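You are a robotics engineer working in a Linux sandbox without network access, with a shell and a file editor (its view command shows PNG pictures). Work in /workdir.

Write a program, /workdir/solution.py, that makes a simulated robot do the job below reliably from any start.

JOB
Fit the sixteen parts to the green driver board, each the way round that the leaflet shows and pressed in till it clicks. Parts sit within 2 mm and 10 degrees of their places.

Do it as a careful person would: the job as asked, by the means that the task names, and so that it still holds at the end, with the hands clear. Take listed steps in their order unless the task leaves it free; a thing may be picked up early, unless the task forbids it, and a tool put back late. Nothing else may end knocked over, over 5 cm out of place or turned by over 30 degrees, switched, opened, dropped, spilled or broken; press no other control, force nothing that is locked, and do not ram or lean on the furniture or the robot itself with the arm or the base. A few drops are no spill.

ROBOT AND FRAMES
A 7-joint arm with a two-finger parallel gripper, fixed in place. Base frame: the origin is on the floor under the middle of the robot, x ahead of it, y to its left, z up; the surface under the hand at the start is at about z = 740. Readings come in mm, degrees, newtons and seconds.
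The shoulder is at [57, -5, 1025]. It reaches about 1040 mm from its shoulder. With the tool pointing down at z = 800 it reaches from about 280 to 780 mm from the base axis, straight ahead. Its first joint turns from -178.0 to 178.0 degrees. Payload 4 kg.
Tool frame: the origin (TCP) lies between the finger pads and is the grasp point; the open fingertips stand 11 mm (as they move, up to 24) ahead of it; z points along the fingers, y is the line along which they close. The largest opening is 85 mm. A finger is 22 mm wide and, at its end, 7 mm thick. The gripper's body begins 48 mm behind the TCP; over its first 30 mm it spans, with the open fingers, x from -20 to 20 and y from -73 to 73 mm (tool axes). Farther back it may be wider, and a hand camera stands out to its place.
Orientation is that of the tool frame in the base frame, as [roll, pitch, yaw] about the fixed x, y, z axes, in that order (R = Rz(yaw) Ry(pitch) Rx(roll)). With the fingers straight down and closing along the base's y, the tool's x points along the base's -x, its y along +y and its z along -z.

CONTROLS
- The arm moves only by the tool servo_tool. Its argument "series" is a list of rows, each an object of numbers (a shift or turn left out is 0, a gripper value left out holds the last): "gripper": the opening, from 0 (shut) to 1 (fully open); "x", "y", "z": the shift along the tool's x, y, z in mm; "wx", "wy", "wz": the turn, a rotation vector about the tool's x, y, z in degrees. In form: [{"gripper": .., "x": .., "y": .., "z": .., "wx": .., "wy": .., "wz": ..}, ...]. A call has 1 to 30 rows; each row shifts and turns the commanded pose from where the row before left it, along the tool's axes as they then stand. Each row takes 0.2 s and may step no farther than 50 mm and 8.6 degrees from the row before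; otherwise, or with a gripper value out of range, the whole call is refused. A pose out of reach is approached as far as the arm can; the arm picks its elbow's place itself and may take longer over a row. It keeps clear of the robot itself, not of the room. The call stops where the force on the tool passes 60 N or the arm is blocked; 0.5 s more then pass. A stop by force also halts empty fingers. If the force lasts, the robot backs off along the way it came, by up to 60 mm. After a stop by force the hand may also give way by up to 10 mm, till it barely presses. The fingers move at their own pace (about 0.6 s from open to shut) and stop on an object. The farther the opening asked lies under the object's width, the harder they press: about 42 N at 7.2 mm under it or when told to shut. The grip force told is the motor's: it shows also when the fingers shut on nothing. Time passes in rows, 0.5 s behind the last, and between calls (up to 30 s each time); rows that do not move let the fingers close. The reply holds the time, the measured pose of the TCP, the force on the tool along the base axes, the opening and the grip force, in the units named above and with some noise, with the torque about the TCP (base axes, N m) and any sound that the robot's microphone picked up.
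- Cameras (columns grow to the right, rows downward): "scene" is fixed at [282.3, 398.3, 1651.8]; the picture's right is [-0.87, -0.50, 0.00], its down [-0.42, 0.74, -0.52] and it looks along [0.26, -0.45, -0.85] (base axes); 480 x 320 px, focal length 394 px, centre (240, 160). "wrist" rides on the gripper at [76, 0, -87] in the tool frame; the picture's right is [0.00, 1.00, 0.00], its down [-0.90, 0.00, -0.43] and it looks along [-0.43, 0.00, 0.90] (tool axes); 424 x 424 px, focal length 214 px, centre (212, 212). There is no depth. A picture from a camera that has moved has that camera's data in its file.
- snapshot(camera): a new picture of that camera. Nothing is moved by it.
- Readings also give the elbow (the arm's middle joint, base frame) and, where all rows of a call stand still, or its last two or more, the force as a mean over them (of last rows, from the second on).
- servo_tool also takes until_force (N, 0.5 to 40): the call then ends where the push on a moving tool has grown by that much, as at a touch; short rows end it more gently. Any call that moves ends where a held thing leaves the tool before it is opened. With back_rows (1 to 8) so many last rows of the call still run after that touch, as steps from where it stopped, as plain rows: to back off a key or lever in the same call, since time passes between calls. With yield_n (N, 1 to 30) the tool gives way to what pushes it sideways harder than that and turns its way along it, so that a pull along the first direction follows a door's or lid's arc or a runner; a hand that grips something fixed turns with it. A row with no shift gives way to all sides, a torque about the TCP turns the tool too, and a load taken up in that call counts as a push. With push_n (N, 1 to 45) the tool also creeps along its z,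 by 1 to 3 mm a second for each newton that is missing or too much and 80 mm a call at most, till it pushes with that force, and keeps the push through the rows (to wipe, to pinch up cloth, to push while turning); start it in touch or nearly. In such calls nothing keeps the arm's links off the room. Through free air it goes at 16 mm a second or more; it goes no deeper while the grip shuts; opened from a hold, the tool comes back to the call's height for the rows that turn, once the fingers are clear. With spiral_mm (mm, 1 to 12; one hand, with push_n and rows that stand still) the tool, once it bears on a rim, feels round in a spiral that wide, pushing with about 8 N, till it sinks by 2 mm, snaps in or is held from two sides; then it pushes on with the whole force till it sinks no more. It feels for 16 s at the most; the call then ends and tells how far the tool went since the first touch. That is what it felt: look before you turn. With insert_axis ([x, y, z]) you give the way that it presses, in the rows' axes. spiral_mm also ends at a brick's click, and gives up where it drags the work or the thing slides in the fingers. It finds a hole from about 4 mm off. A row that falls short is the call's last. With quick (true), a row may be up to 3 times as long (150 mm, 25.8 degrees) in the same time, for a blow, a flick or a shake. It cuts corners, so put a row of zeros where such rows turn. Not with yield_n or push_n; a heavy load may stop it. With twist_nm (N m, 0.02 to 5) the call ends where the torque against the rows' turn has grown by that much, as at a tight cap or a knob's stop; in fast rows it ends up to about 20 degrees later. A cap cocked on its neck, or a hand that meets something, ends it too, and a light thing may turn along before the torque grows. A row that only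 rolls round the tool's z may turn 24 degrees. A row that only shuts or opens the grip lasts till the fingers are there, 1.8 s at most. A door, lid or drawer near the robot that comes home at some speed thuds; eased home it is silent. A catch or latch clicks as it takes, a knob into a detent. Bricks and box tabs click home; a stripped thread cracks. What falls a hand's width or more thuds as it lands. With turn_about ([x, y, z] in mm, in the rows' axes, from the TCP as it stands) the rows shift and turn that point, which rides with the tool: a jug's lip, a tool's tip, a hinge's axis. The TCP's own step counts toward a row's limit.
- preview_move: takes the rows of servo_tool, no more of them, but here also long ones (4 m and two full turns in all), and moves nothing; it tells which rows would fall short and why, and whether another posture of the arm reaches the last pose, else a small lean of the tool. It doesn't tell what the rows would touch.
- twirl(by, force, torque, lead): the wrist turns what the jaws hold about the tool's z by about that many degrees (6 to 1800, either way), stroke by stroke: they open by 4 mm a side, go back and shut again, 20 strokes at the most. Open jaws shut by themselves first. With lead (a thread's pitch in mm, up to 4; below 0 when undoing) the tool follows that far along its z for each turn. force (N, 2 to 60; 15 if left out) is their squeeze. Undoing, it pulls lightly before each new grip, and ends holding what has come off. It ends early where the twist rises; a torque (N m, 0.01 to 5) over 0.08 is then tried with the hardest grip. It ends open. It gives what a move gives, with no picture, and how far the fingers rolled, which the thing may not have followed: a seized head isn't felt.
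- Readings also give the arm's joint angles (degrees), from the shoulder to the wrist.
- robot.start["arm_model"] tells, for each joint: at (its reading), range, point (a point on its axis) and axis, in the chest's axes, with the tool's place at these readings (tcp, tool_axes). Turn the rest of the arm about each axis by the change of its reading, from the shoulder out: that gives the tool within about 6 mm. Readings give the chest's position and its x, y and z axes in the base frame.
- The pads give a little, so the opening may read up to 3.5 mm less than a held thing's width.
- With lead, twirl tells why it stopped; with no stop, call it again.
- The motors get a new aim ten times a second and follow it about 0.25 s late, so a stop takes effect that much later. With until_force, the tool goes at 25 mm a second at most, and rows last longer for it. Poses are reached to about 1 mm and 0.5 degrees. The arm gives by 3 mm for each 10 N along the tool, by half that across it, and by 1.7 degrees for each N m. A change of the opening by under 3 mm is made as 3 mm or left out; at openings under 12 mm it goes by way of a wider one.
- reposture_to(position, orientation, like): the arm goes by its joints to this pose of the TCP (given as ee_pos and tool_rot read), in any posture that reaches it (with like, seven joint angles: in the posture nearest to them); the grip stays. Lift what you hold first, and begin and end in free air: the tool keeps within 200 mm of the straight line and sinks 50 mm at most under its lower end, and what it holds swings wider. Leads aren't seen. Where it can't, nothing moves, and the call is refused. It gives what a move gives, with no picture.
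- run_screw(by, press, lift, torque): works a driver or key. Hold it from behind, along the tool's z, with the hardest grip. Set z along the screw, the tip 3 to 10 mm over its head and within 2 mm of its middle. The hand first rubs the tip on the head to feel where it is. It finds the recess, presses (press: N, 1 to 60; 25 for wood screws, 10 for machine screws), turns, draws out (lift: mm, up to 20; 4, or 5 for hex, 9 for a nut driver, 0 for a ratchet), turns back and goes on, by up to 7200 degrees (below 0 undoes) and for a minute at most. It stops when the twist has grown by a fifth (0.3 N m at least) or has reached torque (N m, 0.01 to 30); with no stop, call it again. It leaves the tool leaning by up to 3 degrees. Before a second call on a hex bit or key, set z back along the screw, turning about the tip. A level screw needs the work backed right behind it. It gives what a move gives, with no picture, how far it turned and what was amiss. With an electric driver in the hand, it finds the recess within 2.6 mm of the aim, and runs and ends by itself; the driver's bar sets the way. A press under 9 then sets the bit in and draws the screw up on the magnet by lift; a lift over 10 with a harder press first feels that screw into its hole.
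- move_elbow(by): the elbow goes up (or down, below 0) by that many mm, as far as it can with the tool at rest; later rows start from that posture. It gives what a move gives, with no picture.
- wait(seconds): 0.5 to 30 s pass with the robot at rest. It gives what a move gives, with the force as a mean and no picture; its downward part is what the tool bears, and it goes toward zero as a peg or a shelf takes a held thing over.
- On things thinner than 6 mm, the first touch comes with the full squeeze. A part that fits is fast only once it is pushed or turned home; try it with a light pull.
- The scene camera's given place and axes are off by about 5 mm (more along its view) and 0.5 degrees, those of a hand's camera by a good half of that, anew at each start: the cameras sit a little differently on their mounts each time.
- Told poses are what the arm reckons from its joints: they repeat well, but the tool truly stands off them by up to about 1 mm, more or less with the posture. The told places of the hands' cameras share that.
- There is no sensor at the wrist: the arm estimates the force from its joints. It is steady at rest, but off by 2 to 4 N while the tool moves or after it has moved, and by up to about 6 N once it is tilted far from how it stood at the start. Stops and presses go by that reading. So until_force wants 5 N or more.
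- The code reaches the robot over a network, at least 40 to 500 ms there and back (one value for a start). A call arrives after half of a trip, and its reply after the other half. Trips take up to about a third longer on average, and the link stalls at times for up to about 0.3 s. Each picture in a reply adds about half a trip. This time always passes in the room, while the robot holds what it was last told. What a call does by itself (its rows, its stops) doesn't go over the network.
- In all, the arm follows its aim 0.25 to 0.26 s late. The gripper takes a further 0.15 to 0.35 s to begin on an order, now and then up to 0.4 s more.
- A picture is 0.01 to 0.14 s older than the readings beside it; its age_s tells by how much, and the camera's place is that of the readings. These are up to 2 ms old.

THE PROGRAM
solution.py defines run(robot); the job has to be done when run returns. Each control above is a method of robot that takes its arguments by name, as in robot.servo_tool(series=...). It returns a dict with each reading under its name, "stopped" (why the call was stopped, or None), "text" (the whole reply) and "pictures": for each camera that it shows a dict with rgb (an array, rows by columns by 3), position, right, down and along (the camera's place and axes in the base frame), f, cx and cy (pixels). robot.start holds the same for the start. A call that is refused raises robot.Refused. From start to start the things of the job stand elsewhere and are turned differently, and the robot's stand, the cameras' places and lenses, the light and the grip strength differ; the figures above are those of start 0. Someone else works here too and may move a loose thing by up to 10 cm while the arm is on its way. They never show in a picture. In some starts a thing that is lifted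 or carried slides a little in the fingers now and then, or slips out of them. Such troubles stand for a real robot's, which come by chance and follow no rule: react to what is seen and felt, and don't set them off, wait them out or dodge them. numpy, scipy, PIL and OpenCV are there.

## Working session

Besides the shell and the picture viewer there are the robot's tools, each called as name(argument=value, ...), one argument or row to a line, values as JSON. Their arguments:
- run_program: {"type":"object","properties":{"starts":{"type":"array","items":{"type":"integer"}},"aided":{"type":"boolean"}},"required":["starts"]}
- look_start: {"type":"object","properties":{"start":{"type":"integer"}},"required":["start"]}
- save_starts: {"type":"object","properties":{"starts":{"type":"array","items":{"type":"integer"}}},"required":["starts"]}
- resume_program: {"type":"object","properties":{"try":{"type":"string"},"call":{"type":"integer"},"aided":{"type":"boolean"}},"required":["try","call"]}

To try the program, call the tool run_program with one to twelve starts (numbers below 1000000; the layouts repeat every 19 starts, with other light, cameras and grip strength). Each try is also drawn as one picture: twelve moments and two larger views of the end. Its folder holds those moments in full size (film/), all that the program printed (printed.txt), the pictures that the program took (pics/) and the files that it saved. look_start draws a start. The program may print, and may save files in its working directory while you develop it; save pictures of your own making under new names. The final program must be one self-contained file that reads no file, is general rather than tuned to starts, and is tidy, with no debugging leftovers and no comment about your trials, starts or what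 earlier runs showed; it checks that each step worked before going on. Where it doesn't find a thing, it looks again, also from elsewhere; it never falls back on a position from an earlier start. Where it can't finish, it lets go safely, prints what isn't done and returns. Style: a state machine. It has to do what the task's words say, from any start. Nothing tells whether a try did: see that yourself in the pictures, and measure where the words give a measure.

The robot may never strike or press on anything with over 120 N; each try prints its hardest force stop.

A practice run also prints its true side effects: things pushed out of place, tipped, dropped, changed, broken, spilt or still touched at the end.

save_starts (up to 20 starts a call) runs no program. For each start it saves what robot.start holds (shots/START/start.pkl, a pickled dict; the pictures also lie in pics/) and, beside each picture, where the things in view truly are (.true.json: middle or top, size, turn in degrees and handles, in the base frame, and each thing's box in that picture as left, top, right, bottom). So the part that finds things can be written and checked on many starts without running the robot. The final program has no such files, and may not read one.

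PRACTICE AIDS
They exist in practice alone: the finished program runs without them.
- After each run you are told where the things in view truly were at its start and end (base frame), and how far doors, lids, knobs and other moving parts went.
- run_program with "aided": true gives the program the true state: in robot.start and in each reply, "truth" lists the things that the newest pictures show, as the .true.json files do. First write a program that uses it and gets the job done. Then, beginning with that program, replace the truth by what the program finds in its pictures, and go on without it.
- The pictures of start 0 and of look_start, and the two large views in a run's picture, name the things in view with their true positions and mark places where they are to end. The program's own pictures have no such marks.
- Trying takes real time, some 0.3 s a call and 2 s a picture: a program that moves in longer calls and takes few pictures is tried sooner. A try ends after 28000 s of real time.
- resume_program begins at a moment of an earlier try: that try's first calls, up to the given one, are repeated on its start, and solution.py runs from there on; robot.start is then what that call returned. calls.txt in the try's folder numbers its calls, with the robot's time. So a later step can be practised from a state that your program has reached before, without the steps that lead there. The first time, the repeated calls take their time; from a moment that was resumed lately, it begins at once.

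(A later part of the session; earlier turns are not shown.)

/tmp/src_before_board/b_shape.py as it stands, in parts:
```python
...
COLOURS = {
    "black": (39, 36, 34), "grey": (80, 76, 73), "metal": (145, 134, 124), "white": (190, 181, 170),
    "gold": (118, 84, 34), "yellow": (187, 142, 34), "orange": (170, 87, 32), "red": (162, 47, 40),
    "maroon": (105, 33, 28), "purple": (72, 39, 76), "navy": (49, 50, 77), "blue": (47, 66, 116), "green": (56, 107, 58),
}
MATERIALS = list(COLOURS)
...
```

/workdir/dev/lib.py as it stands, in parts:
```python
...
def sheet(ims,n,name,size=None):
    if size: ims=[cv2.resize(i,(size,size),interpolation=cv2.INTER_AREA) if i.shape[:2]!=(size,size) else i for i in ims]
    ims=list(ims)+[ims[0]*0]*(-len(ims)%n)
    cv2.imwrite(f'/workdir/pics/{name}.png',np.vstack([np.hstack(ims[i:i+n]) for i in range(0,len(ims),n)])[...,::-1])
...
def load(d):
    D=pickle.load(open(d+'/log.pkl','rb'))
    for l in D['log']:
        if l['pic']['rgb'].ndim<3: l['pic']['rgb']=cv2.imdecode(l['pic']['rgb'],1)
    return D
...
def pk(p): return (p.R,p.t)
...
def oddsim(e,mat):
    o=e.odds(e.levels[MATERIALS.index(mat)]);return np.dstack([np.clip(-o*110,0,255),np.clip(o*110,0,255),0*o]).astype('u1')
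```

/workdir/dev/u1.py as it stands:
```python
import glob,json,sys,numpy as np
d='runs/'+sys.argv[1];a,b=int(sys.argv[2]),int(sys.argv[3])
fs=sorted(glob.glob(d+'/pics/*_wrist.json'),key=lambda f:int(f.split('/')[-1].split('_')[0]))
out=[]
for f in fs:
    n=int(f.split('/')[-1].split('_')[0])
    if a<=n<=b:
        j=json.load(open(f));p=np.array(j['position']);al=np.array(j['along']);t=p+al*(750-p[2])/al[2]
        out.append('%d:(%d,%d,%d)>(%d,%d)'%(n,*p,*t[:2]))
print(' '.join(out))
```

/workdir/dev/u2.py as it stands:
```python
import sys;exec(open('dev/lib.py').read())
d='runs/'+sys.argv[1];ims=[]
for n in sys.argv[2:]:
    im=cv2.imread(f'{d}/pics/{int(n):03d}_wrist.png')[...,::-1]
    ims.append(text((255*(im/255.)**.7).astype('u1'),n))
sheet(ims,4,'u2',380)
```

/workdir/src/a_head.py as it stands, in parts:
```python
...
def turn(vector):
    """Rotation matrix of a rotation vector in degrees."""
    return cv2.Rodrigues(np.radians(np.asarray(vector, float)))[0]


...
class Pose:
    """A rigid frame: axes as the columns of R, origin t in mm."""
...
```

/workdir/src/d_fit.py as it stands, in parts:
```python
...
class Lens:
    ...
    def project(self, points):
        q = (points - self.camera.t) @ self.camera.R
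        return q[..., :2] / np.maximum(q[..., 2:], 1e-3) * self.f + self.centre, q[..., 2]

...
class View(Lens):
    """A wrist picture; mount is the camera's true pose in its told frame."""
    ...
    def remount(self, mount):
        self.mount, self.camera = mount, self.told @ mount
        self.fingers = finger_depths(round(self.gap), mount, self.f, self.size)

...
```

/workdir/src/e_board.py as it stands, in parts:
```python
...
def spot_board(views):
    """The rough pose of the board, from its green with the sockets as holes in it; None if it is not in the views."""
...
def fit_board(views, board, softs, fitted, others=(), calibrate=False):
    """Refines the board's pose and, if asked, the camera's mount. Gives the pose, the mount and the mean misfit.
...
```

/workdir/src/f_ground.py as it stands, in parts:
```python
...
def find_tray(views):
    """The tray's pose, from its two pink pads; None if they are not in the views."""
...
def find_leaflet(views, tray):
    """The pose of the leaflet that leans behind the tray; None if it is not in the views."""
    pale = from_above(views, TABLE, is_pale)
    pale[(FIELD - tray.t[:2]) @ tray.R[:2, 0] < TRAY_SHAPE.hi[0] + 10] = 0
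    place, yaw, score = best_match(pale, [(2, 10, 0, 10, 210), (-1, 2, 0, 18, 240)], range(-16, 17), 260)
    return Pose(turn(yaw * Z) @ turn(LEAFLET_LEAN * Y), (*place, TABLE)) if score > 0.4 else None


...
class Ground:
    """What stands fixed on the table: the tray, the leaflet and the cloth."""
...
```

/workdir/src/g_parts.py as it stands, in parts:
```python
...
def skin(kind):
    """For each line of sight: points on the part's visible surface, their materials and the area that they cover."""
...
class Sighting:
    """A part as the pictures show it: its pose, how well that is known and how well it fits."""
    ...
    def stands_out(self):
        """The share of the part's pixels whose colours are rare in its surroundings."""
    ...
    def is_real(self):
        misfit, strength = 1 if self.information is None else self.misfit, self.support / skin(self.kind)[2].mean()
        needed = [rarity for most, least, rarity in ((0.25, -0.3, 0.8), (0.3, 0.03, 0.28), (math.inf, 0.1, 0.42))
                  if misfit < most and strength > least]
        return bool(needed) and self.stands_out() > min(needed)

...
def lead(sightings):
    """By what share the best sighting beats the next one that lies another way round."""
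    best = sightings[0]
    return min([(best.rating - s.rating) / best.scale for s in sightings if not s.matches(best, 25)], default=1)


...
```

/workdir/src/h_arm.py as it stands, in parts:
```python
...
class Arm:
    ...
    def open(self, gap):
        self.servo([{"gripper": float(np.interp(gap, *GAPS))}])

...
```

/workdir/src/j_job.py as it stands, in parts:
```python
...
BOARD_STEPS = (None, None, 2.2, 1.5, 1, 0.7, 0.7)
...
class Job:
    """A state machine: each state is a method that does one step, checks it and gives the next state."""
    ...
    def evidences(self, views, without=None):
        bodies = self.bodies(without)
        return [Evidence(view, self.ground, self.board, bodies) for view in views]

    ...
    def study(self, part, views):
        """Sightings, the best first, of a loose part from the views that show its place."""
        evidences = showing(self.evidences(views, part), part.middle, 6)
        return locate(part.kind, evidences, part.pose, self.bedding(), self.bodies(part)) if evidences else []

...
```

```bash
cd /workdir; cat src/c_things.py; cat src/i_grasp.py
```

```text
# --------------------------------------------------------------------------- the parts and the board
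#
# A part's origin lies at its pin tips, and its axes are those of the board when it is fitted as the leaflet shows.
# The board's x runs to the right and its y up in the leaflet's view from above; z = 0 is the top of the sockets.

def pair(make):
    return [solid for side in (1, -1) for solid in make(side)]


def header(length, row, reach, count):
    """The two pin rows under a module, along x."""
    return pair(lambda s: [Solid("black", length, (s * row - 1.27, s * row + 1.27), (6, 8.5)),
                           Solid("gold", reach, (s * row - 0.35, s * row + 0.35), (0, 10.6), pins=(count, 0.8))])


def fuse(colour):
    return [Solid(colour, 9.4, 1.75, (6.1, 17.6)), Solid(colour, 9.4, 2.4, (17.6, 19)),
            Solid("metal", 7.3, 0.35, (0, 6.1), pins=(2, 5.2))]


SHAPES = {kind: Shape(solids) for kind, solids in {
    "controller": [Solid("blue", 21.7, 9, (8.4, 10.1)), *header(18.65, 7.6, 16.7, 14),
                   Solid("metal", (-23.8, -14.4), 4, (10.1, 13.8)), Solid("black", 4.75, 4.75, (10.1, 11.2), "diamond"),
                   Solid("white", (8, 12.1), 1.85, (10.1, 12.1)), Solid("black", (15.15, 18.85), 2.75, (10.1, 11.3))],
    "chip": [Solid("black", 17.8, 6.9, (6, 10.2)), Solid("white", (-16.1, -10.9), 2.6, (9.8, 10.6), "round"),
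             Solid("metal", (-7.2, 14.2), 1.1, (9.8, 10.5), pins=(11, 1.3)),
             *pair(lambda s: [Solid("metal", 16.7, (s * 7.7, s * 8.1), (0, 6), pins=(14, 0.9)),
                              Solid("metal", 17.1, (s * 6.9, s * 8.1), (5.4, 8.6), pins=(14, 1.4))])],
    "capacitor": [Solid("navy", 7.8, 7.8, (6, 29.6), "round"), Solid("metal", 6.4, 6.4, (28, 29.8), "round"),
                  Solid("white", (-4.8, 8.1), 6.45, (6.1, 29.55), "round"), Solid("white", (3.8, 7.5), 2.8, (28, 29.9)),
                  Solid("metal", 4.1, 0.45, (0, 6), pins=(2, 0.7))],
    "power module": [Solid("maroon", 21.15, 10.15, (8.5, 10.35)), *header(18.65, 8.8, 16.8, 14),
                     Solid("metal", (-20.05, -12.05), 4, (10.35, 20), "round"), Solid("black", (-10.5, -1.3), 4.4, (10.35, 14.2)),
                     Solid("black", (1, 13.05), 5.8, (10.35, 17)), Solid("blue", (14.8, 19.6), 4.65, (10.35, 20.1))],
    "driver": [Solid("purple", 7.55, 10.05, (8.45, 10.25)), Solid("gold", 4.7, (-0.45, 9.35), (10.25, 20.6)),
               Solid("white", 2.1, (-8.8, -4.6), (10.25, 12.1), "round"),
               *pair(lambda s: [Solid("black", (s * 5.1, s * 7.55), 9.9, (6, 8.45)),
                                Solid("gold", (s * 5.9, s * 6.65), 8.3, (0, 10.6), pins=(8, 0.9))])],
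    "plug": [Solid("green", 7.8, (-7.35, 5.3), (6.1, 19.7)), Solid("green", 6.8, 3.8, (0, 6.1)),
             Solid("black", 6.8, (-7.6, -7.3), (9, 15.9), pins=(3, 3.6)),
             *[Solid("metal", (x - 1.5, x + 1.5), (-3, 0), (18.7, 20.1), "round") for x in (-5, 0, 5)]],
    "relay": [Solid("orange", 14.2, 6.25, (9.2, 31.7)), Solid("black", 14.2, 6.25, (6.2, 9.2)),
              *pair(lambda s: [Solid("metal", 11, (s * 3.65, s * 4.15), (0, 6.2), pins=(4, 2.6))])],
    "yellow fuse": fuse("yellow"),
    "red fuse": fuse("red"),
}.items()}
FUSES = ("yellow fuse", "red fuse")


def twins(kind):
    """The turns of a part after which it looks and fits the same."""
    return [np.eye(3), turn(180 * Z)] if kind in ("relay", *FUSES) else [np.eye(3)]


@functools.cache
def weight_middle(kind):
    solids = SHAPES[kind].solids
    volumes = [np.prod(s.hi - s.lo) * (1 if s.form == "box" and not s.pins else 0.6) for s in solids]
    return np.average([(s.lo + s.hi) / 2 for s in solids], 0, volumes)


def socket_shape(colour, x, y, bar=0.0):
    """An open box of these half sizes, with a bar between its two grooves."""
    solids = [Solid("gold", x - 2.4, y - 2.4, (-6.9, -6.4))]
    for outer, inner, top in ((0, 1.25, 0), (1.25, 2.4, -0.6)):
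        solids += pair(lambda s: [Solid(colour, x - outer, (s * (y - outer), s * (y - inner)), (-6.9, top)),
                                  Solid(colour, (s * (x - outer), s * (x - inner)), y - inner, (-6.9, top))])
    if bar:
        solids.append(Solid(colour, *((x - 2.4, bar) if x > y else (bar, y - 2.4)), (-6.9, 0)))
    return Shape(solids)


class Socket:
    """A place on the board for one kind of part."""

    def __init__(self, kind, x, y, shape):
        self.kind, self.shape = kind, shape
        self.mouth, self.home = Pose(t=(x, y, 0)), Pose(t=(x, y, -6))


SQUARE = np.array([(1, 1, 0), (-1, 1, 0), (-1, -1, 0), (1, -1, 0)])
BOARD_SHAPE = Shape([Solid("grey", (-124, 126), 80, (-24, -13)), Solid("green", (-107, 109), 70, (-13, -7))])
BOARD_UNDERSIDE = np.vstack([*np.linspace((1, 0, -22) + SQUARE * (125, 80, 0),
                                          (1, 0, -22) + np.roll(SQUARE, 1, 0) * (125, 80, 0), 200),
                             *[(1, 0, -24) + corner * (113, 68, 0) + SQUARE * 7 for corner in SQUARE]])
COLUMNS = (-89, -49, -9, 31)
SOCKETS = [
    Socket("controller", -81, 44, socket_shape("black", 21.75, 11.05, 5.65)),
    Socket("chip", -25, 44, socket_shape("black", 20.4, 11.1, 5.65)),
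    Socket("capacitor", 85, 46, socket_shape("black", 7, 3.5)),
    Socket("power module", 33, 44, socket_shape("black", 21.8, 12.45, 6.95)),
    *[Socket("driver", x, -10, socket_shape("black", 9.9, 12.95, 4.45)) for x in COLUMNS],
    *[Socket("plug", x, -54, socket_shape("green", 9.85, 6.8)) for x in COLUMNS],
    Socket("yellow fuse", 95, 14, socket_shape("yellow", 10.2, 3.7)),
    Socket("red fuse", 67, 14, socket_shape("red", 10.2, 3.7)),
    *[Socket("relay", 81, y, socket_shape("black", 13.75, 7.3, 1.95)) for y in (-18, -54)],
]


# --------------------------------------------------------------------------- choosing grasps

ENTRY = 4.0
REGRASP = 6.0
WIDE, NARROW = 5.0, 2.5

# The closing axis, the box between the two faces that the pads can bear on, and a cost.
FUSE_GRIPS = [(0, Solid("", 9.4, 2, (6.1, 19)), 0), (1, Solid("", 9.4, 2.2, (8, 19)), 1)]
GRIPS = {
    "controller": [(1, Solid("", 18.6, 9, (6, 10.1)), 0), (0, Solid("", (-23.8, 21.7), 4, (8.4, 12.5)), 3)],
    "chip": [(1, Solid("", 16.7, 8.2, (0, 6.8)), 0), (0, Solid("", 17.8, 6.9, (6, 10.2)), 1.5)],
    "capacitor": [(1, Solid("", 0.5, 7.8, (6, 29.6)), 0)],
    "power module": [(1, Solid("", 18.6, 10.15, (6, 10.3)), 0), (0, Solid("", 21.15, 10, (8.5, 10.3)), 3)],
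    "driver": [(0, Solid("", 7.55, 9.9, (6, 10.2)), 0), (1, Solid("", 7.5, 10.05, (6, 10.2)), 0.6)],
    "plug": [(0, Solid("", 7.8, (-7.35, 5.3), (6.1, 19.7)), 0), (1, Solid("", 7.8, (-7.35, 5.3), (6.1, 19.7)), 0.2),
             (2, Solid("", 6.8, 3.8, (0, 20)), 0.5)],
    "relay": [(1, Solid("", 14.2, 6.25, (6.2, 31.7)), 0), (0, Solid("", 14.2, 6.25, (6.2, 31.7)), 0.5),
              (2, Solid("", 11, 4, (0, 31.7)), 2)],
    "yellow fuse": FUSE_GRIPS,
    "red fuse": FUSE_GRIPS,
}
MODULE_TOPS = {"controller": (0, 0, 11.2), "chip": (0, 0, 10.3), "power module": (0, 0, 17), "driver": (0, 2.5, 20.6)}
# The controller is too flat to be turned over by way of its side. Set down on one end at these leans, it topples onto its pins.
TOPPLING = {"controller": (-82, -74, 74, 82)}


@functools.cache
def stands(kind):
    """The poses in which a part can be set down on the plane z = 0, each with a cost and the number of the one in which it stays."""
    shape, middle, found = SHAPES[kind], weight_middle(kind), []

    def touching(down):
        axes = swing(down, -Z)
        return Pose(axes, [*-(axes @ middle)[:2], -(shape.tips @ axes[2]).min()])

    if kind == "capacitor":
        downs = [(turn(roll * Z) @ X, 20) for roll in range(0, 360, 15)] + [(Z, 20)]
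    else:
        downs = []
        for down in shape.hull.equations[:, :3]:
            heights = (shape.tips - middle) @ down
            feet = ((shape.tips - middle) @ swing(down, -Z).T)[heights > heights.max() - 0.25, :2]
            margin = -spatial.ConvexHull(feet, qhull_options="QJ").equations[:, 2].max()
            downs.append((down, math.degrees(math.atan2(margin, heights.max()))))
    for down, steadiness in sorted(downs, key=lambda d: -d[1]):
        if steadiness > 3 and all(angle_between(down, -pose.R[2]) > 12 for pose, _, _ in found):
            found.append((touching(down), 2 * max(12 / steadiness - 1, 0), len(found)))
    upright = max(found, key=lambda stand: stand[0].R[2, 2])[2]
    return found + [(touching(turn(lean * Y) @ -Z), abs(lean) / 8 - 6, upright) for lean in TOPPLING.get(kind, ())]


class Grasps:
    """Many ways to hold one kind of part: tool axes and origins in the part's frame, widths and costs."""

    def __init__(self, kind):
        groups = []
        for (axis, faces, cost), roll in itertools.product(GRIPS[kind], range(0, 180, 15) if kind == "capacitor" else [0]):
            size, centre, rolled = faces.hi - faces.lo, (faces.hi + faces.lo) / 2, turn(roll * Z)
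            spots = mesh([0.0] if i == axis else np.linspace(-s / 2, s / 2, 2 + int(s / 1.5)) for i, s in enumerate(size))
            pitch = 0.8 if np.delete(size, axis).min() < 7 and kind != "capacitor" else 2.2
            across, back = map(np.ravel, np.meshgrid(np.arange(-15, 16, 1.5 if kind in FUSES else 3), np.arange(-8, 14, pitch)))
            for angle, side in itertools.product(np.arange(0, 360, 7.5), (0, 180)):
                axes = np.roll(np.eye(3), 1 - axis, 1) @ turn(angle * Y) @ turn(side * Z)
                inset = np.minimum(11 - np.abs(spots @ axes[:, 0] + across[:, None]), back[:, None] - spots @ axes[:, 2])
                bearing = np.clip(inset - 0.5, 1e-6, 1)
                bearing /= bearing.sum(1, keepdims=True)
                contact, depth = bearing @ spots, inset.max(1)
                spread = np.sqrt(np.maximum(bearing @ (spots ** 2).sum(1) - (contact ** 2).sum(1), 0))
                costs = cost + 3 / (spread + 1) + 12 / (spread + 1) ** 2 + 4 / np.clip(depth, 1, 8)
                costs += 0.12 * np.linalg.norm(np.delete(contact + centre, axis, 1)[:, :-1], axis=1)
                costs += 0.04 * np.linalg.norm(contact + centre - weight_middle(kind), axis=1)
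                origins = centre - np.outer(across, axes[:, 0]) - np.outer(pad_tip(size[axis]) - back, axes[:, 2])
                good = (depth > 2.2) & (costs < costs.min() + 4)
                groups.append((np.tile(rolled @ axes, (good.sum(), 1, 1)), origins[good] @ rolled.T,
                               np.full(good.sum(), size[axis].round(1)), costs[good], np.full(good.sum(), len(groups))))
        self.axes, self.origins, self.widths, self.costs, self.families = (np.concatenate(column) for column in zip(*groups))
        self.on_level = np.array([self.handling(pose, None, WIDE) for pose, _, _ in stands(kind)], "f4")

    def handling(self, pose, obstacles, slack, chosen=slice(None), **options):
        return handling(pose.R @ self.axes[chosen], pose @ self.origins[chosen], self.widths[chosen], obstacles, slack, **options)


grasps_of = functools.cache(Grasps)


def handling(axes, origins, widths, obstacles, slack, thorough=True, lift=40):
    """The costs of tool poses at which the fingers open or shut; inf where the hand has no room or cannot reach.

    widths is one opening, or one for each pose. Without obstacles the ground is the plane z = 0, anywhere within reach.
    """
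    tilt, slope = np.degrees(np.arccos(np.clip(-axes[:, 2, 2], -1, 1))), np.degrees(np.arcsin(np.minimum(np.abs(axes[:, 2, 1]), 1)))
    costs = np.where((tilt < 63) & (slope < 46), (tilt / 36) ** 2 + (slope / 24) ** 2, np.inf)
    if obstacles:
        live = np.isfinite(costs)
        costs[live] += 0.5 * np.maximum(*(awkwardness(axes[live], origins[live] + height * Z) for height in (0, lift)))
    passes = (True, False) if obstacles and thorough else (True,)
    for width, sparse in itertools.product(np.unique(widths), passes):
        live = np.nonzero(np.isfinite(costs) & (widths == width))[0]
        fingers, rest = hand_points(width, slack, sparse)
        if obstacles:
            gap, room, elbow_room = (obstacles.room(relief, points, axes[live], origins[live]) for relief, points in (
                (obstacles.fine, fingers), (obstacles.coarse, rest), (obstacles.coarse, hand_points(width, slack, True)[0])))
        else:
            gap, room = ((axes[live, 2] @ points.T).min(1) + origins[live, 2] for points in (fingers, rest))
            elbow_room = gap
        costs[live[(gap < -0.8) | (room < 5)]] = np.inf
        if sparse == passes[-1]:
            costs[live] += 0.35 * np.maximum(2.2 - gap, 0) ** 2 + (np.maximum(16 - room, 0) / 8) ** 2
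            costs[live] += 0.25 * np.clip(-elbow_room, 0, 3)
    return costs


def entry_pose(socket, twin):
    """The pose on the board down to which the fingers need room to bring a part."""
    return Pose(twin, socket.mouth.t - ENTRY * Z)


class Plan:
    """What each grasp still costs until the part is in the socket, setting it down to change the grasp where that helps."""

    def __init__(self, socket, board, obstacles):
        self.socket, self.kind, self.board, self.grasps = socket, socket.kind, board, grasps_of(socket.kind)
        grasps, (self.poses, self.shaky, self.stays) = self.grasps, map(list, zip(*stands(self.kind)))
        entries = [board @ entry_pose(socket, twin) for twin in twins(self.kind)]
        self.after = finish = np.min([grasps.handling(entry, obstacles, 0, lift=30) for entry in entries], 0)
        for _ in range(3):
            self.from_stand = REGRASP + (grasps.on_level[self.stays] + (grasps.costs + self.after)).min(1) + self.shaky
            self.after = np.minimum(finish, (grasps.on_level + self.from_stand[:, None]).min(0))

    def first_grasp(self, pose, obstacles, doubt):
        """The best grasp on a part at this pose, as (cost, tool pose in the part's frame, width, slack), or None."""
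        grasps, options = self.grasps, []
        prospect = grasps.costs + self.after + doubt * RANDOM.random(grasps.families.max() + 1)[grasps.families]
        for slack, extra in ((WIDE, 0), (NARROW, 1.5)):
            costs = prospect + extra + grasps.handling(pose, obstacles, slack, thorough=False)
            for chosen in np.array_split(np.argsort(costs)[:np.isfinite(costs).sum()], 12):
                if len(chosen) and (not options or costs[chosen[0]] < min(option[0] for option in options)):
                    exact = prospect[chosen] + extra + grasps.handling(pose, obstacles, slack, chosen)
                    best = chosen[exact.argmin()]
                    options.append((exact.min(), Pose(grasps.axes[best], grasps.origins[best]), grasps.widths[best], slack))
        return min((option for option in options if np.isfinite(option[0])), key=lambda option: option[0], default=None)

    def entries(self, hold, width, obstacles, turns):
        """The costs with which a part that sits at hold in the tool goes into the socket, for each of these turns of it."""
        tools = [self.board @ entry_pose(self.socket, twin) @ hold.inv() for twin in turns]
        axes, origins = stacked(tools)
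        return handling(axes, origins + 1.5 * Z, width, obstacles, 0, lift=25)

    def staging(self, hold, width, spots, obstacles, doubt):
        """The cost and the pose at which to set down a held part for a better grasp."""
        grasps, tool, options = self.grasps, hold.inv(), [(math.inf, None)]
        axes, origins = stacked([pose @ tool for pose in self.poses])
        costs = self.from_stand + doubt * RANDOM.random(len(self.poses)) + handling(axes, origins + 1.5 * Z, width, None, WIDE)
        footings = [Pose(turn(yaw * Z), spot) for spot in spots for yaw in range(0, 360, 15)]
        for stand in np.argsort(costs)[:min(3, np.isfinite(costs).sum())]:
            places = [footing @ self.poses[stand] for footing in footings]
            axes, origins = stacked(places)
            total = handling(axes @ tool.R, origins + axes @ tool.t + 1.5 * Z, width, obstacles, WIDE)
            axes, origins = stacked([footing @ self.poses[self.stays[stand]] for footing in footings])
            prospect = grasps.on_level[self.stays[stand]] + grasps.costs + self.after
            order = np.argsort(prospect)[:np.isfinite(prospect).sum()]
            nexts = order[np.sort(np.unique(grasps.families[order], return_index=True)[1])[:10]]
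            regrips = [handling(axes @ grasps.axes[g], origins + axes @ grasps.origins[g], grasps.widths[g], obstacles, WIDE)
                       for g in nexts]
            total += (np.transpose(regrips) + grasps.costs[nexts] + self.after[nexts]).min(1)
            total += REGRASP + self.shaky[stand] + np.repeat(np.linspace(0, 0.6, len(spots)), 24)
            total += doubt * RANDOM.random(len(places))
            options.append((total.min(), places[total.argmin()]))
        return min(options, key=lambda option: option[0])


def rough_grasp(part, obstacles, doubt):
    """A level squeeze across the part as it lies, good enough to move it: (cost, tool pose in its frame, width, slack) or None."""
    points, middle = part.pose @ lattice(part.shape.solids, 2.5), part.pose @ weight_middle(part.kind)
    extents = np.array([np.ptp(points @ pointing_down(yaw)[:, 1]) for yaw in range(180)])
    askew, options = extents / ndimage.minimum_filter1d(extents, 91, mode="wrap") - 1, []
    for yaw in extents.argmin() + np.arange(0, 360, 10):
        if askew[yaw % 180] > 0.25 + 0.03 * doubt:
            continue
        closing, extent = pointing_down(yaw)[:, 1], extents[yaw % 180]
        width, centre = 2.0 * math.ceil(extent / 2), (points @ closing).min() + extent / 2
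        axes = np.repeat([pointing_down(yaw) @ turn(lean * Y) for lean in range(-50, 51, 10)], 9, 0)
        tips = middle + (centre - middle @ closing) * closing + axes[:, :, 0] * np.tile(np.arange(-12, 13, 3), 11)[:, None]
        origins = tips + axes[:, :, 2] * (5 - pad_tip(width))
        origins[:, 2] += np.maximum(0.4 - obstacles.room(obstacles.fine, hand_points(width, NARROW)[0], axes, origins), 0)
        local = (points - origins[:, None]) @ axes
        inset = np.minimum(11 - np.abs(local[..., 0]), pad_tip(width) - local[..., 2])
        depth = np.minimum(*(np.where(side * local[..., 1] > width / 4, inset, -9).max(1) for side in (1, -1)))
        share = np.clip(inset, 0, 1).mean(1)
        costs = np.where(depth > 1.8, 8 / np.clip(depth, 1, 8) + 3 * (1 - share) + 14 * askew[yaw % 180] + width / 15, np.inf)
        live = np.isfinite(costs)
        costs[live] += handling(axes[live], origins[live], width, obstacles, NARROW)
        best = costs.argmin()
        options.append((costs[best] + doubt * RANDOM.random(), part.pose.inv() @ Pose(axes[best], origins[best]), width, NARROW))
    return min((option for option in options if np.isfinite(option[0])), key=lambda option: option[0], default=None)


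def free_spots(ground, obstacles, near, doubtful):
    """Level places with room around them, in easy reach and away from doubtful places, the best first."""
    heights = obstacles.exact.under(FIELD).astype("f4")
    disc = cv2.getStructuringElement(cv2.MORPH_ELLIPSE, (17, 17))
    around = cv2.dilate(heights, cv2.getStructuringElement(cv2.MORPH_ELLIPSE, (45, 45))) - heights
    level = (cv2.dilate(heights, disc) - cv2.erode(heights, disc) < 1) & (heights < FOAM + 1) & ~grow(~ground.open, 18)
    costs = np.abs(np.linalg.norm(FIELD - SHOULDER[:2], axis=2) - 490) / 50 + np.linalg.norm(FIELD - near[:2], axis=2) / 250
    costs += np.minimum(around, 35) / 20 + (heights < TRAY - 1)
    costs += 2 * sum(np.linalg.norm(FIELD - place[:2], axis=2) < 50 for place in doubtful)
    costs, spots = np.where(level, costs, np.inf), []
    while len(spots) < 8 and np.isfinite(costs.min()):
        cell = np.unravel_index(costs.argmin(), costs.shape)
        spots.append(np.array([*FIELD[cell], heights[cell]]))
        costs[np.linalg.norm(FIELD - FIELD[cell], axis=2) < 60] = np.inf
    return spots


def setting_down(tool, points, spots, width, obstacles):
    """A tool pose, turned only about the vertical, that sets a held part with these points down on one of the spots."""
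    lowest = (np.vstack([points, hand_points(width, WIDE, True)[0]]) @ tool.R[2]).min()
    axes = np.array([turn(yaw * Z) @ tool.R for _ in spots for yaw in range(0, 360, 15)])
    origins = np.repeat(spots, 24, 0) - (axes @ points.mean(0)) * (1, 1, 0) - lowest * Z
    costs = handling(axes, origins + Z, width, obstacles, WIDE) + np.repeat(np.linspace(0, 1, len(spots)), 24)
    best = (costs - np.einsum("nij,ij->n", axes, tool.R) / 4).argmin()
    return Pose(axes[best], origins[best])


def poking(point, obstacles, near, gap=0, stroke=0 * Z):
    """The cost and the pose, near these axes, with which the shut fingertips or one open one bear on a point and go along a stroke."""
    leans = [0 * Z] + [leaning(angle, bearing_of(point) + side) for angle in (10, 20, 30, 42) for side in (0, 45, -45, 90, -90)]
    axes = np.array([pointing_down(yaw_and_lean(near)[0] + yaw, lean) for lean in leans for yaw in range(0, 360, 15)])
    middle, half = ((0, gap / 2 + 3.5), (11, 3.5)) if gap else (0, (11, 7))
    lowest = np.c_[middle + np.clip(axes[:, 2, :2] * -10, -1, 1) * half, np.full(len(axes), pad_tip(gap))]
    origins = point - np.einsum("nij,nj->ni", axes, lowest)
    costs = gap / 50 + 12 * (1 + axes[:, 2, 2]) - np.einsum("nij,ij->n", axes, near) / 4
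    shares = np.linspace(0, 1, 1 + math.ceil(np.linalg.norm(stroke) / 10))
    for share in shares:
        live = np.isfinite(costs)
        costs[live] += handling(axes[live], origins[live] + share * stroke, gap, obstacles, 0, lift=25) / len(shares)
    return costs.min(), Pose(axes[costs.argmin()], origins[costs.argmin()])


def dragging(part, board, ground, obstacles, doubt):
    """How a fingertip on a part can slide it to more open ground: (cost, tool pose, opening, level shift) or None."""
    points, middle = part.pose @ lattice(part.shape.solids, 1.5), part.pose @ weight_middle(part.kind)
    top = max(points[np.linalg.norm((points - middle)[:, :2], axis=1) < 4], key=lambda point: point[2])
    core, heading = middle + (points[::7] - middle) * (0.7, 0.7, 1), math.degrees(math.atan2(board.R[1, 0], board.R[0, 0]))
    ring, strokes = np.array([turn(bearing * Z) @ X * radius for bearing in range(0, 360, 20) for radius in (14, 22, 30)]), []
    for bearing, length in itertools.product(heading + np.arange(0, 360, 15), (18, 32, 50, 72)):
        shift = turn(bearing * Z) @ X * length
        place, path = middle + shift, core + np.linspace(0, 1, length // 3)[1:, None, None] * shift
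        if obstacles.exact.clearance(path).min() > -2 and ground.is_open(place + ring * 1.5).all():
            crowding = np.clip(obstacles.exact.under(place + ring) - obstacles.exact.under(path[-1]).min(), 0, 12).mean()
            remoteness = max(np.linalg.norm(place[:2]) - 650, 0)
            strokes.append((crowding + remoteness / 40 + length / 60 + doubt * RANDOM.random() / 3, shift))
    for _, shift in sorted(strokes, key=lambda stroke: stroke[0])[:20]:
        options = [(*poking(top, obstacles, pointing_down(heading), gap, shift), gap, shift) for gap in (0, 28, 44, 60, 76)]
        if np.isfinite((best := min(options, key=lambda option: option[0]))[0]):
            return best
    return None


def viewpoint(place, obstacles, start, earlier, distance):
    """A tool pose from which the camera sees a place from a new side, at least this far off and not far from start."""
    leans = [0 * Z] + [leaning(angle, bearing_of(place)) for angle in (15, 30, 42)]
    turns = np.array([pointing_down(yaw, lean) for lean in leans for yaw in np.arange(0, 360, 30) + RANDOM.uniform(0, 30)] + [start.R])
    lines = np.array([CAMERA_IN_TOOL.R @ unit(np.array([u, v, 1])) for u in (0, -0.45, 0.45) for v in (-0.15, -0.4, -0.62)])
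    axes, rays = np.repeat(turns, len(lines), 0), (turns @ lines.T).transpose(0, 2, 1).reshape(-1, 3)
    axes, rays = axes[rays[:, 2] < -0.62], rays[rays[:, 2] < -0.62]
    points = np.vstack(hand_points(OPEN, 0, True))
    lowest = ((points - CAMERA_IN_TOOL.t) @ axes[:, 2].T).min(0)
    lengths = np.maximum((max(BOARD_TOP + 22, place[2] + 25) - lowest - place[2]) / -rays[:, 2], distance)
    axes, rays, lengths = np.tile(axes, (2, 1, 1)), np.tile(rays, (2, 1)), np.r_[lengths, lengths + 25]
    origins = place - rays * lengths[:, None] - axes @ CAMERA_IN_TOOL.t
    costs = lengths / 50 + 0.4 * awkwardness(axes, origins + 15 * Z) + np.linalg.norm(origins - start.t, axis=1) / 400
    costs += np.arccos(np.clip((np.einsum("nij,ij->n", axes, start.R) - 1) / 2, -1, 1)) / 3
    costs += 4 * (obstacles.exact.clearance(place - rays[:, None] * np.arange(20, 110, 3)[:, None]) < 6)
    for view in earlier:
        costs += 3 * np.exp(-(np.degrees(np.arccos(np.clip(rays @ unit(place - view.camera.t), -1, 1))) / 40) ** 2)
    for best in np.argsort(costs)[:np.isfinite(costs).sum()]:
        pose = Pose(axes[best], origins[best])
        if obstacles.coarse.clearance(pose @ np.vstack(hand_points(OPEN, 0))) > 12:
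            return pose
    return None
```

```bash
cd /workdir; cat > dev/off.py <<'EOF'
exec(open('dev/lib.py').read())
class Off:
    "an untraced run: job rebuilt from its first views"
    def __init__(s,run):
        s.d='/workdir/runs/'+run;ns=sorted(int(f.split('/')[-1].split('_')[0]) for f in glob.glob(s.d+'/pics/*_wrist.json'))[1:]
        P={n:np.array(json.load(open(f'{s.d}/pics/{n:03d}_wrist.json'))['position']) for n in ns[:80]}
        last=[n for n,m in zip(ns[:79],ns[1:80]) if not(m==n+1 and np.linalg.norm(P[n]-P[m])<4)]
        class R: start={'tool_rot':[180,0,180],'ee_pos':[400,350,800],'finger_gap':85}
        s.job=job=Job(R);s.mount=Pose();s.ns=ns
        views=[s.V(n) for n in last[:12]];near=[s.V(n) for n in last[12:17]]
        c=s.d+'/off.pkl'
        if os.path.exists(c): board,mount,tray,leaflet=[Pose(*p) for p in pickle.load(open(c,'rb'))]
        else:
            board,tray=spot_board(views),find_tray(views);leaflet=find_leaflet(views,tray)
            board=fit_board(near,board,(None,),{})[0]
            board,mount,mis=fit_board(near+views,board,BOARD_STEPS,{},calibrate=True);tray=find_tray(views)
            pickle.dump([pk(p) for p in (board,mount,tray,leaflet)],open(c,'wb'))
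        for v in views+near: v.remount(mount)
        s.mount=job.arm.mount=mount;job.board=board;job.ground=Ground(views,tray,leaflet);s.views=views+near
    def V(s,n,gap=84.6):
        j=json.load(open(f'{s.d}/pics/{n:03d}_wrist.json'));j['rgb']=cv2.imread(f'{s.d}/pics/{n:03d}_wrist.png')[...,::-1].copy();v=View(j,gap,s.mount);v.n=n;return v
EOF
cat > dev/w1.py <<'EOF'
exec(open('dev/off.py').read())
o=Off('037_start112');job=o.job
pose=Pose(turn(90*Z),(464,276,740));A=skin('chip')[2].mean()
ims=[]
for ns in ([182,185],[182,185,188],[188,191,195],[207,202],[274],[334],[397],[464]):
    vs=[o.V(n) for n in ns];p=Sighting('chip',pose,None,.17,job.evidences(vs),None)
    f=job.study(p,vs);print(ns,'true support %.2f out %.2f'%(p.support/A,p.stands_out()),'|',f[0].middle,f[0].pose.R[2],f[0].pose.R[:,0],'mis %.2f sup %.2f out %.2f lead %.2f'%(f[0].misfit,f[0].support/A,f[0].stands_out(),lead(f)),f[0].is_real())
    e=job.evidences(vs[:1])[0];uv=vs[0].project(p.middle)[0].astype(int);c=np.s_[max(uv[1]-60,0):max(uv[1]-60,0)+120,uv[0]-60:uv[0]+60]
    ims+=[vs[0].rgb[c],oddsim(e,'black')[c],oddsim(e,'metal')[c]]
sheet([cv2.resize(i,(240,240),interpolation=0) for i in ims],6,'w1')
print(np.bincount(skin('chip')[1].ravel())/skin('chip')[1].size,MATERIALS,COLOURS)
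EOF
time python3 dev/w1.py
```

```text
[182, 185] true support -0.41 out 0.39 | [464.66 276.81 745.94] [ 0.   -0.01  1.  ] [-0.  1.  0.] mis 0.27 sup -0.14 out 0.47 lead 0.28 False
[182, 185, 188] true support -0.51 out 0.45 | [464.63 276.77 746.03] [ 0.   -0.01  1.  ] [-0.  1.  0.] mis 0.30 sup -0.33 out 0.54 lead 0.24 False
[188, 191, 195] true support 0.46 out 0.57 | [464.35 276.51 745.39] [ 0.   -0.02  1.  ] [-0.  1.  0.] mis 0.26 sup 0.32 out 0.67 lead 0.24 True
[207, 202] true support -0.45 out 0.25 | [470.68 278.45 755.6 ] [-0.97  0.06  0.25] [-0.25 -0.07 -0.97] mis 0.74 sup -0.09 out 0.20 lead 0.02 False
[274] true support -0.24 out 0.68 | [464.96 300.33 747.02] [0.9  0.07 0.42] [0.05 0.42 0.9 ] mis 0.15 sup 0.22 out 0.65 lead 0.03 True
[334] true support 0.18 out 0.69 | [465.3  277.66 743.12] [ 0.05 -0.1   0.99] [-0.01  1.    0.05] mis 0.24 sup 0.19 out 0.72 lead 0.28 True
[397] true support 1.03 out 0.55 | [463.57 276.86 745.85] [0.04 0.17 0.98] [-0.    1.    0.04] mis 0.19 sup 0.97 out 0.43 lead 0.36 True
[464] true support -0.73 out 0.29 | [468.05 271.34 756.4 ] [ 0.99  0.14 -0.08] [0.09 0.14 0.99] mis 0.80 sup -0.03 out 0.19 lead 0.03 False
[0.6  0.   0.39 0.01] ['black', 'grey', 'metal', 'white', 'gold', 'yellow', 'orange', 'red', 'maroon', 'purple', 'navy', 'blue', 'green'] {'black': (39, 36, 34), 'grey': (80, 76, 73), 'metal': (145, 134, 124), 'white': (190, 181, 170), 'gold': (118, 84, 34), 'yellow': (187, 142, 34), 'orange': (170, 87, 32), 'red': (162, 47, 40), 'maroon': (105, 33, 28), 'purple': (72, 39, 76), 'navy': (49, 50, 77), 'blue': (47, 66, 116), 'green': (56, 107, 58)}
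real	0m10.464s
user	0m10.072s
sys	0m0.299s
```

View /workdir/pics/w1.png

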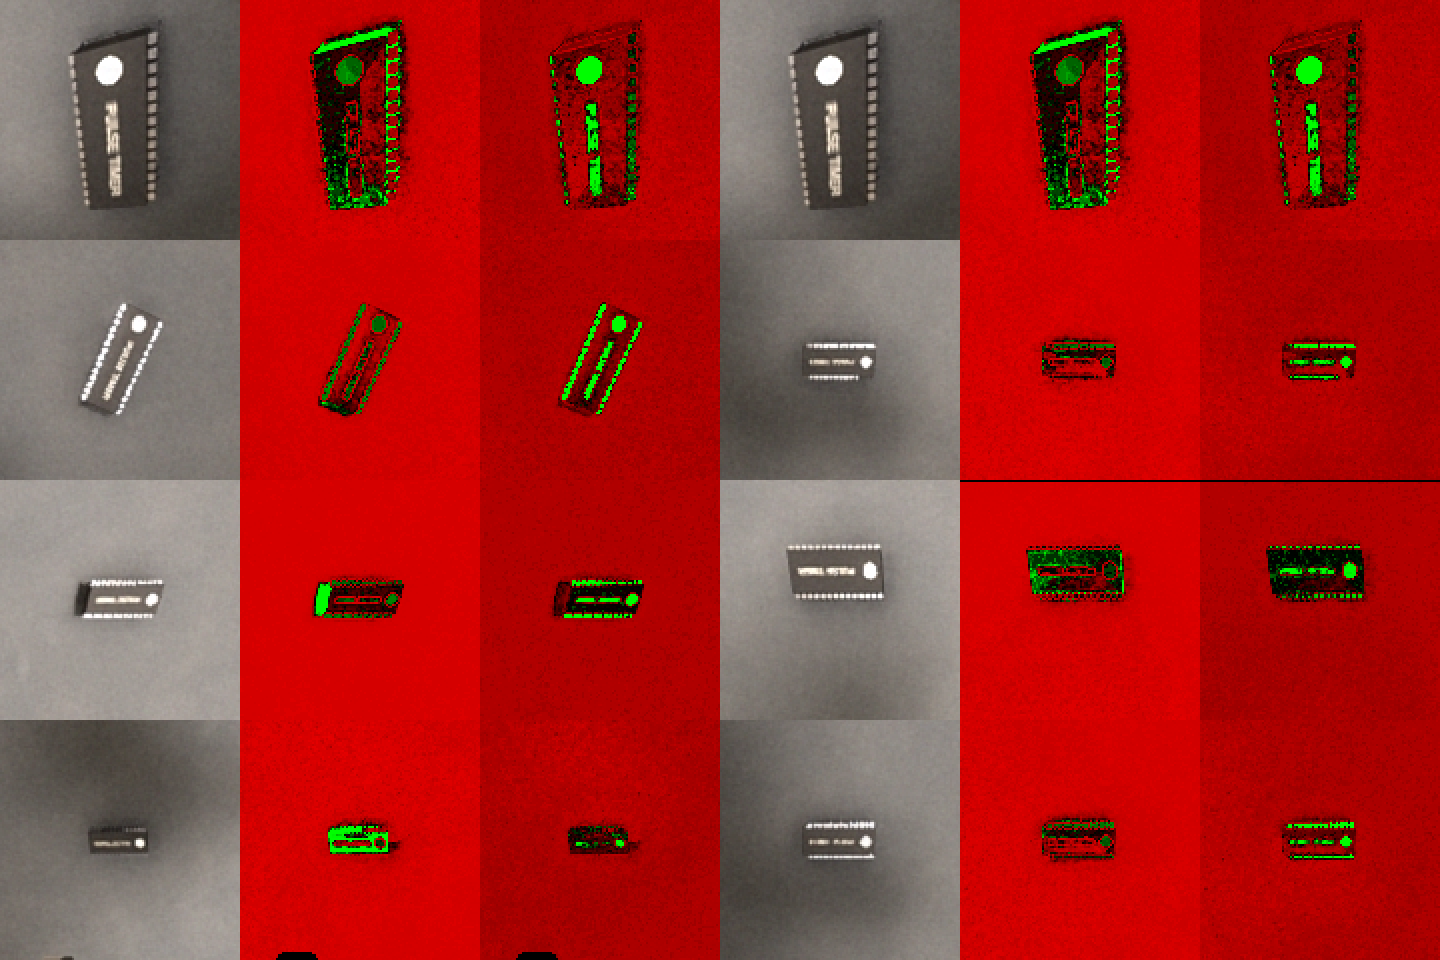

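```bash
cd /workdir; python3 dev/u1.py 037_start115 180 560
```

```text
182:(766,297,863)>(902,455) 186:(735,300,829)>(801,397) 195:(736,299,848)>(816,420) 199:(567,4,870)>(536,177) 201:(567,3,844)>(542,139) 216:(567,3,855)>(538,155) 229:(559,37,925)>(545,119) 232:(680,-63,892)>(668,3) 235:(610,-112,838)>(821,-121) 240:(620,-25,838)>(826,-63) 241:(620,-25,838)>(826,-63) 245:(744,-113,891)>(741,-46) 248:(727,-20,892)>(659,-14) 252:(676,-150,891)>(623,-107) 255:(641,-12,888)>(679,-68) 256:(641,-12,888)>(679,-68) 266:(642,-12,899)>(682,-71) 267:(642,-12,899)>(682,-71) 270:(677,-3,879)>(627,-44) 271:(677,-3,879)>(627,-44) 279:(626,-53,895)>(560,-79) 284:(528,-37,850)>(721,-111) 285:(528,-37,850)>(721,-111) 288:(545,-84,841)>(763,-118) 292:(664,2,892)>(678,-64) 293:(664,2,892)>(678,-64) 296:(548,21,858)>(738,-63) 297:(548,21,858)>(738,-63) 302:(637,-117,892)>(678,-63) 305:(567,-86,909)>(659,-21) 306:(567,-86,909)>(659,-21) 316:(566,-85,920)>(666,-16) 317:(565,-85,920)>(666,-16) 321:(398,205,875)>(579,229) 323:(404,189,848)>(544,225) 325:(402,194,848)>(544,224) 336:(401,193,851)>(551,226) 338:(399,216,846)>(544,222) 349:(398,212,851)>(551,222) 351:(412,167,849)>(541,228) 353:(415,161,849)>(541,229) 364:(414,160,852)>(547,232) 365:(414,160,852)>(547,232) 367:(402,189,847)>(540,225) 379:(363,329,889)>(460,338) 389:(429,337,892)>(361,334) 393:(330,317,836)>(455,473) 397:(396,256,832)>(552,374) 398:(396,256,832)>(552,374) 402:(433,417,892)>(482,370) 403:(433,416,892)>(483,370) 406:(497,317,892)>(447,272) 407:(497,317,892)>(447,272) 410:(392,245,837)>(557,359) 414:(364,338,892)>(465,339) 415:(364,338,892)>(465,339) 425:(364,337,904)>(472,340) 428:(405,179,872)>(574,238) 430:(410,170,846)>(539,228) 432:(414,163,847)>(540,228) 446:(413,164,877)>(574,246) 449:(645,-9,851)>(772,55) 450:(645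,-9,851)>(773,55) 453:(684,-84,851)>(812,-18) 454:(684,-84,851)>(812,-18) 457:(766,-10,892)>(741,53) 460:(714,54,892)>(714,-13) 461:(714,54,892)>(714,-13) 469:(715,53,903)>(714,-19) 470:(715,53,903)>(714,-19) 474:(522,246,917)>(538,166) 475:(522,246,917)>(538,167) 477:(522,246,891)>(535,179) 478:(522,246,891)>(535,179) 493:(521,246,911)>(536,170) 494:(521,246,911)>(536,170) 497:(748,232,891)>(722,169) 498:(748,232,891)>(722,169) 501:(812,173,892)>(751,143) 502:(812,173,891)>(751,143) 506:(719,244,828)>(901,301) 510:(741,137,845)>(920,240) 513:(815,275,915)>(783,295) 517:(718,243,828)>(897,305) 518:(718,243,828)>(897,305) 523:(746,147,866)>(803,228) 532:(746,148,876)>(808,235) 535:(705,77,897)>(582,54) 537:(706,78,871)>(604,58) 552:(706,77,889)>(585,55) 555:(582,22,901)>(516,49) 559:(527,94,854)>(742,170)
```

```bash
cd /workdir; python3 dev/u2.py 037_start115 325 336 349 364 367 379 425 432 446 474 478 494; awk '$1>=395 && $1<=450 {printf "%s:%s:%s ",$1,$2,substr($4,1,3)}' runs/037_start115/calls.txt
```

```text
395:674.2:ser 396:676.1:ser 397:677.8:ser 398:679.2:ser 399:680.4:ser 400:681.7:ser 401:681.8:sna 402:682.1:pre 403:685.7:ser 404:685.9:sna 405:686.0:sna 406:686.4:pre 407:688.2:ser 408:688.3:sna 409:688.5:sna 410:689.6:pre 411:693.3:ser 412:693.4:sna 413:695.3:pre 414:701.1:ser 415:701.2:sna 416:701.4:sna 417:702.5:ser 418:704.1:ser 419:705.9:ser 420:707.4:ser 421:708.9:ser 422:709.9:ser 423:711.4:ser 424:711.5:sna 425:711.7:sna 426:712.0:pre 427:715.2:ser 428:715.3:sna 429:715.5:sna 430:718.0:ser 431:718.1:sna 432:718.3:sna 433:719.7:ser 434:721.0:ser 435:722.2:ser 436:723.2:ser 437:725.6:ser 438:730.7:ser 439:733.5:ser 440:736.3:ser 441:739.0:ser 442:740.7:ser 443:742.1:ser 444:743.6:ser 445:744.8:ser 446:746.0:ser 447:746.2:sna 448:746.4:sna 449:746.7:pre 450:749.5:ser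 
```

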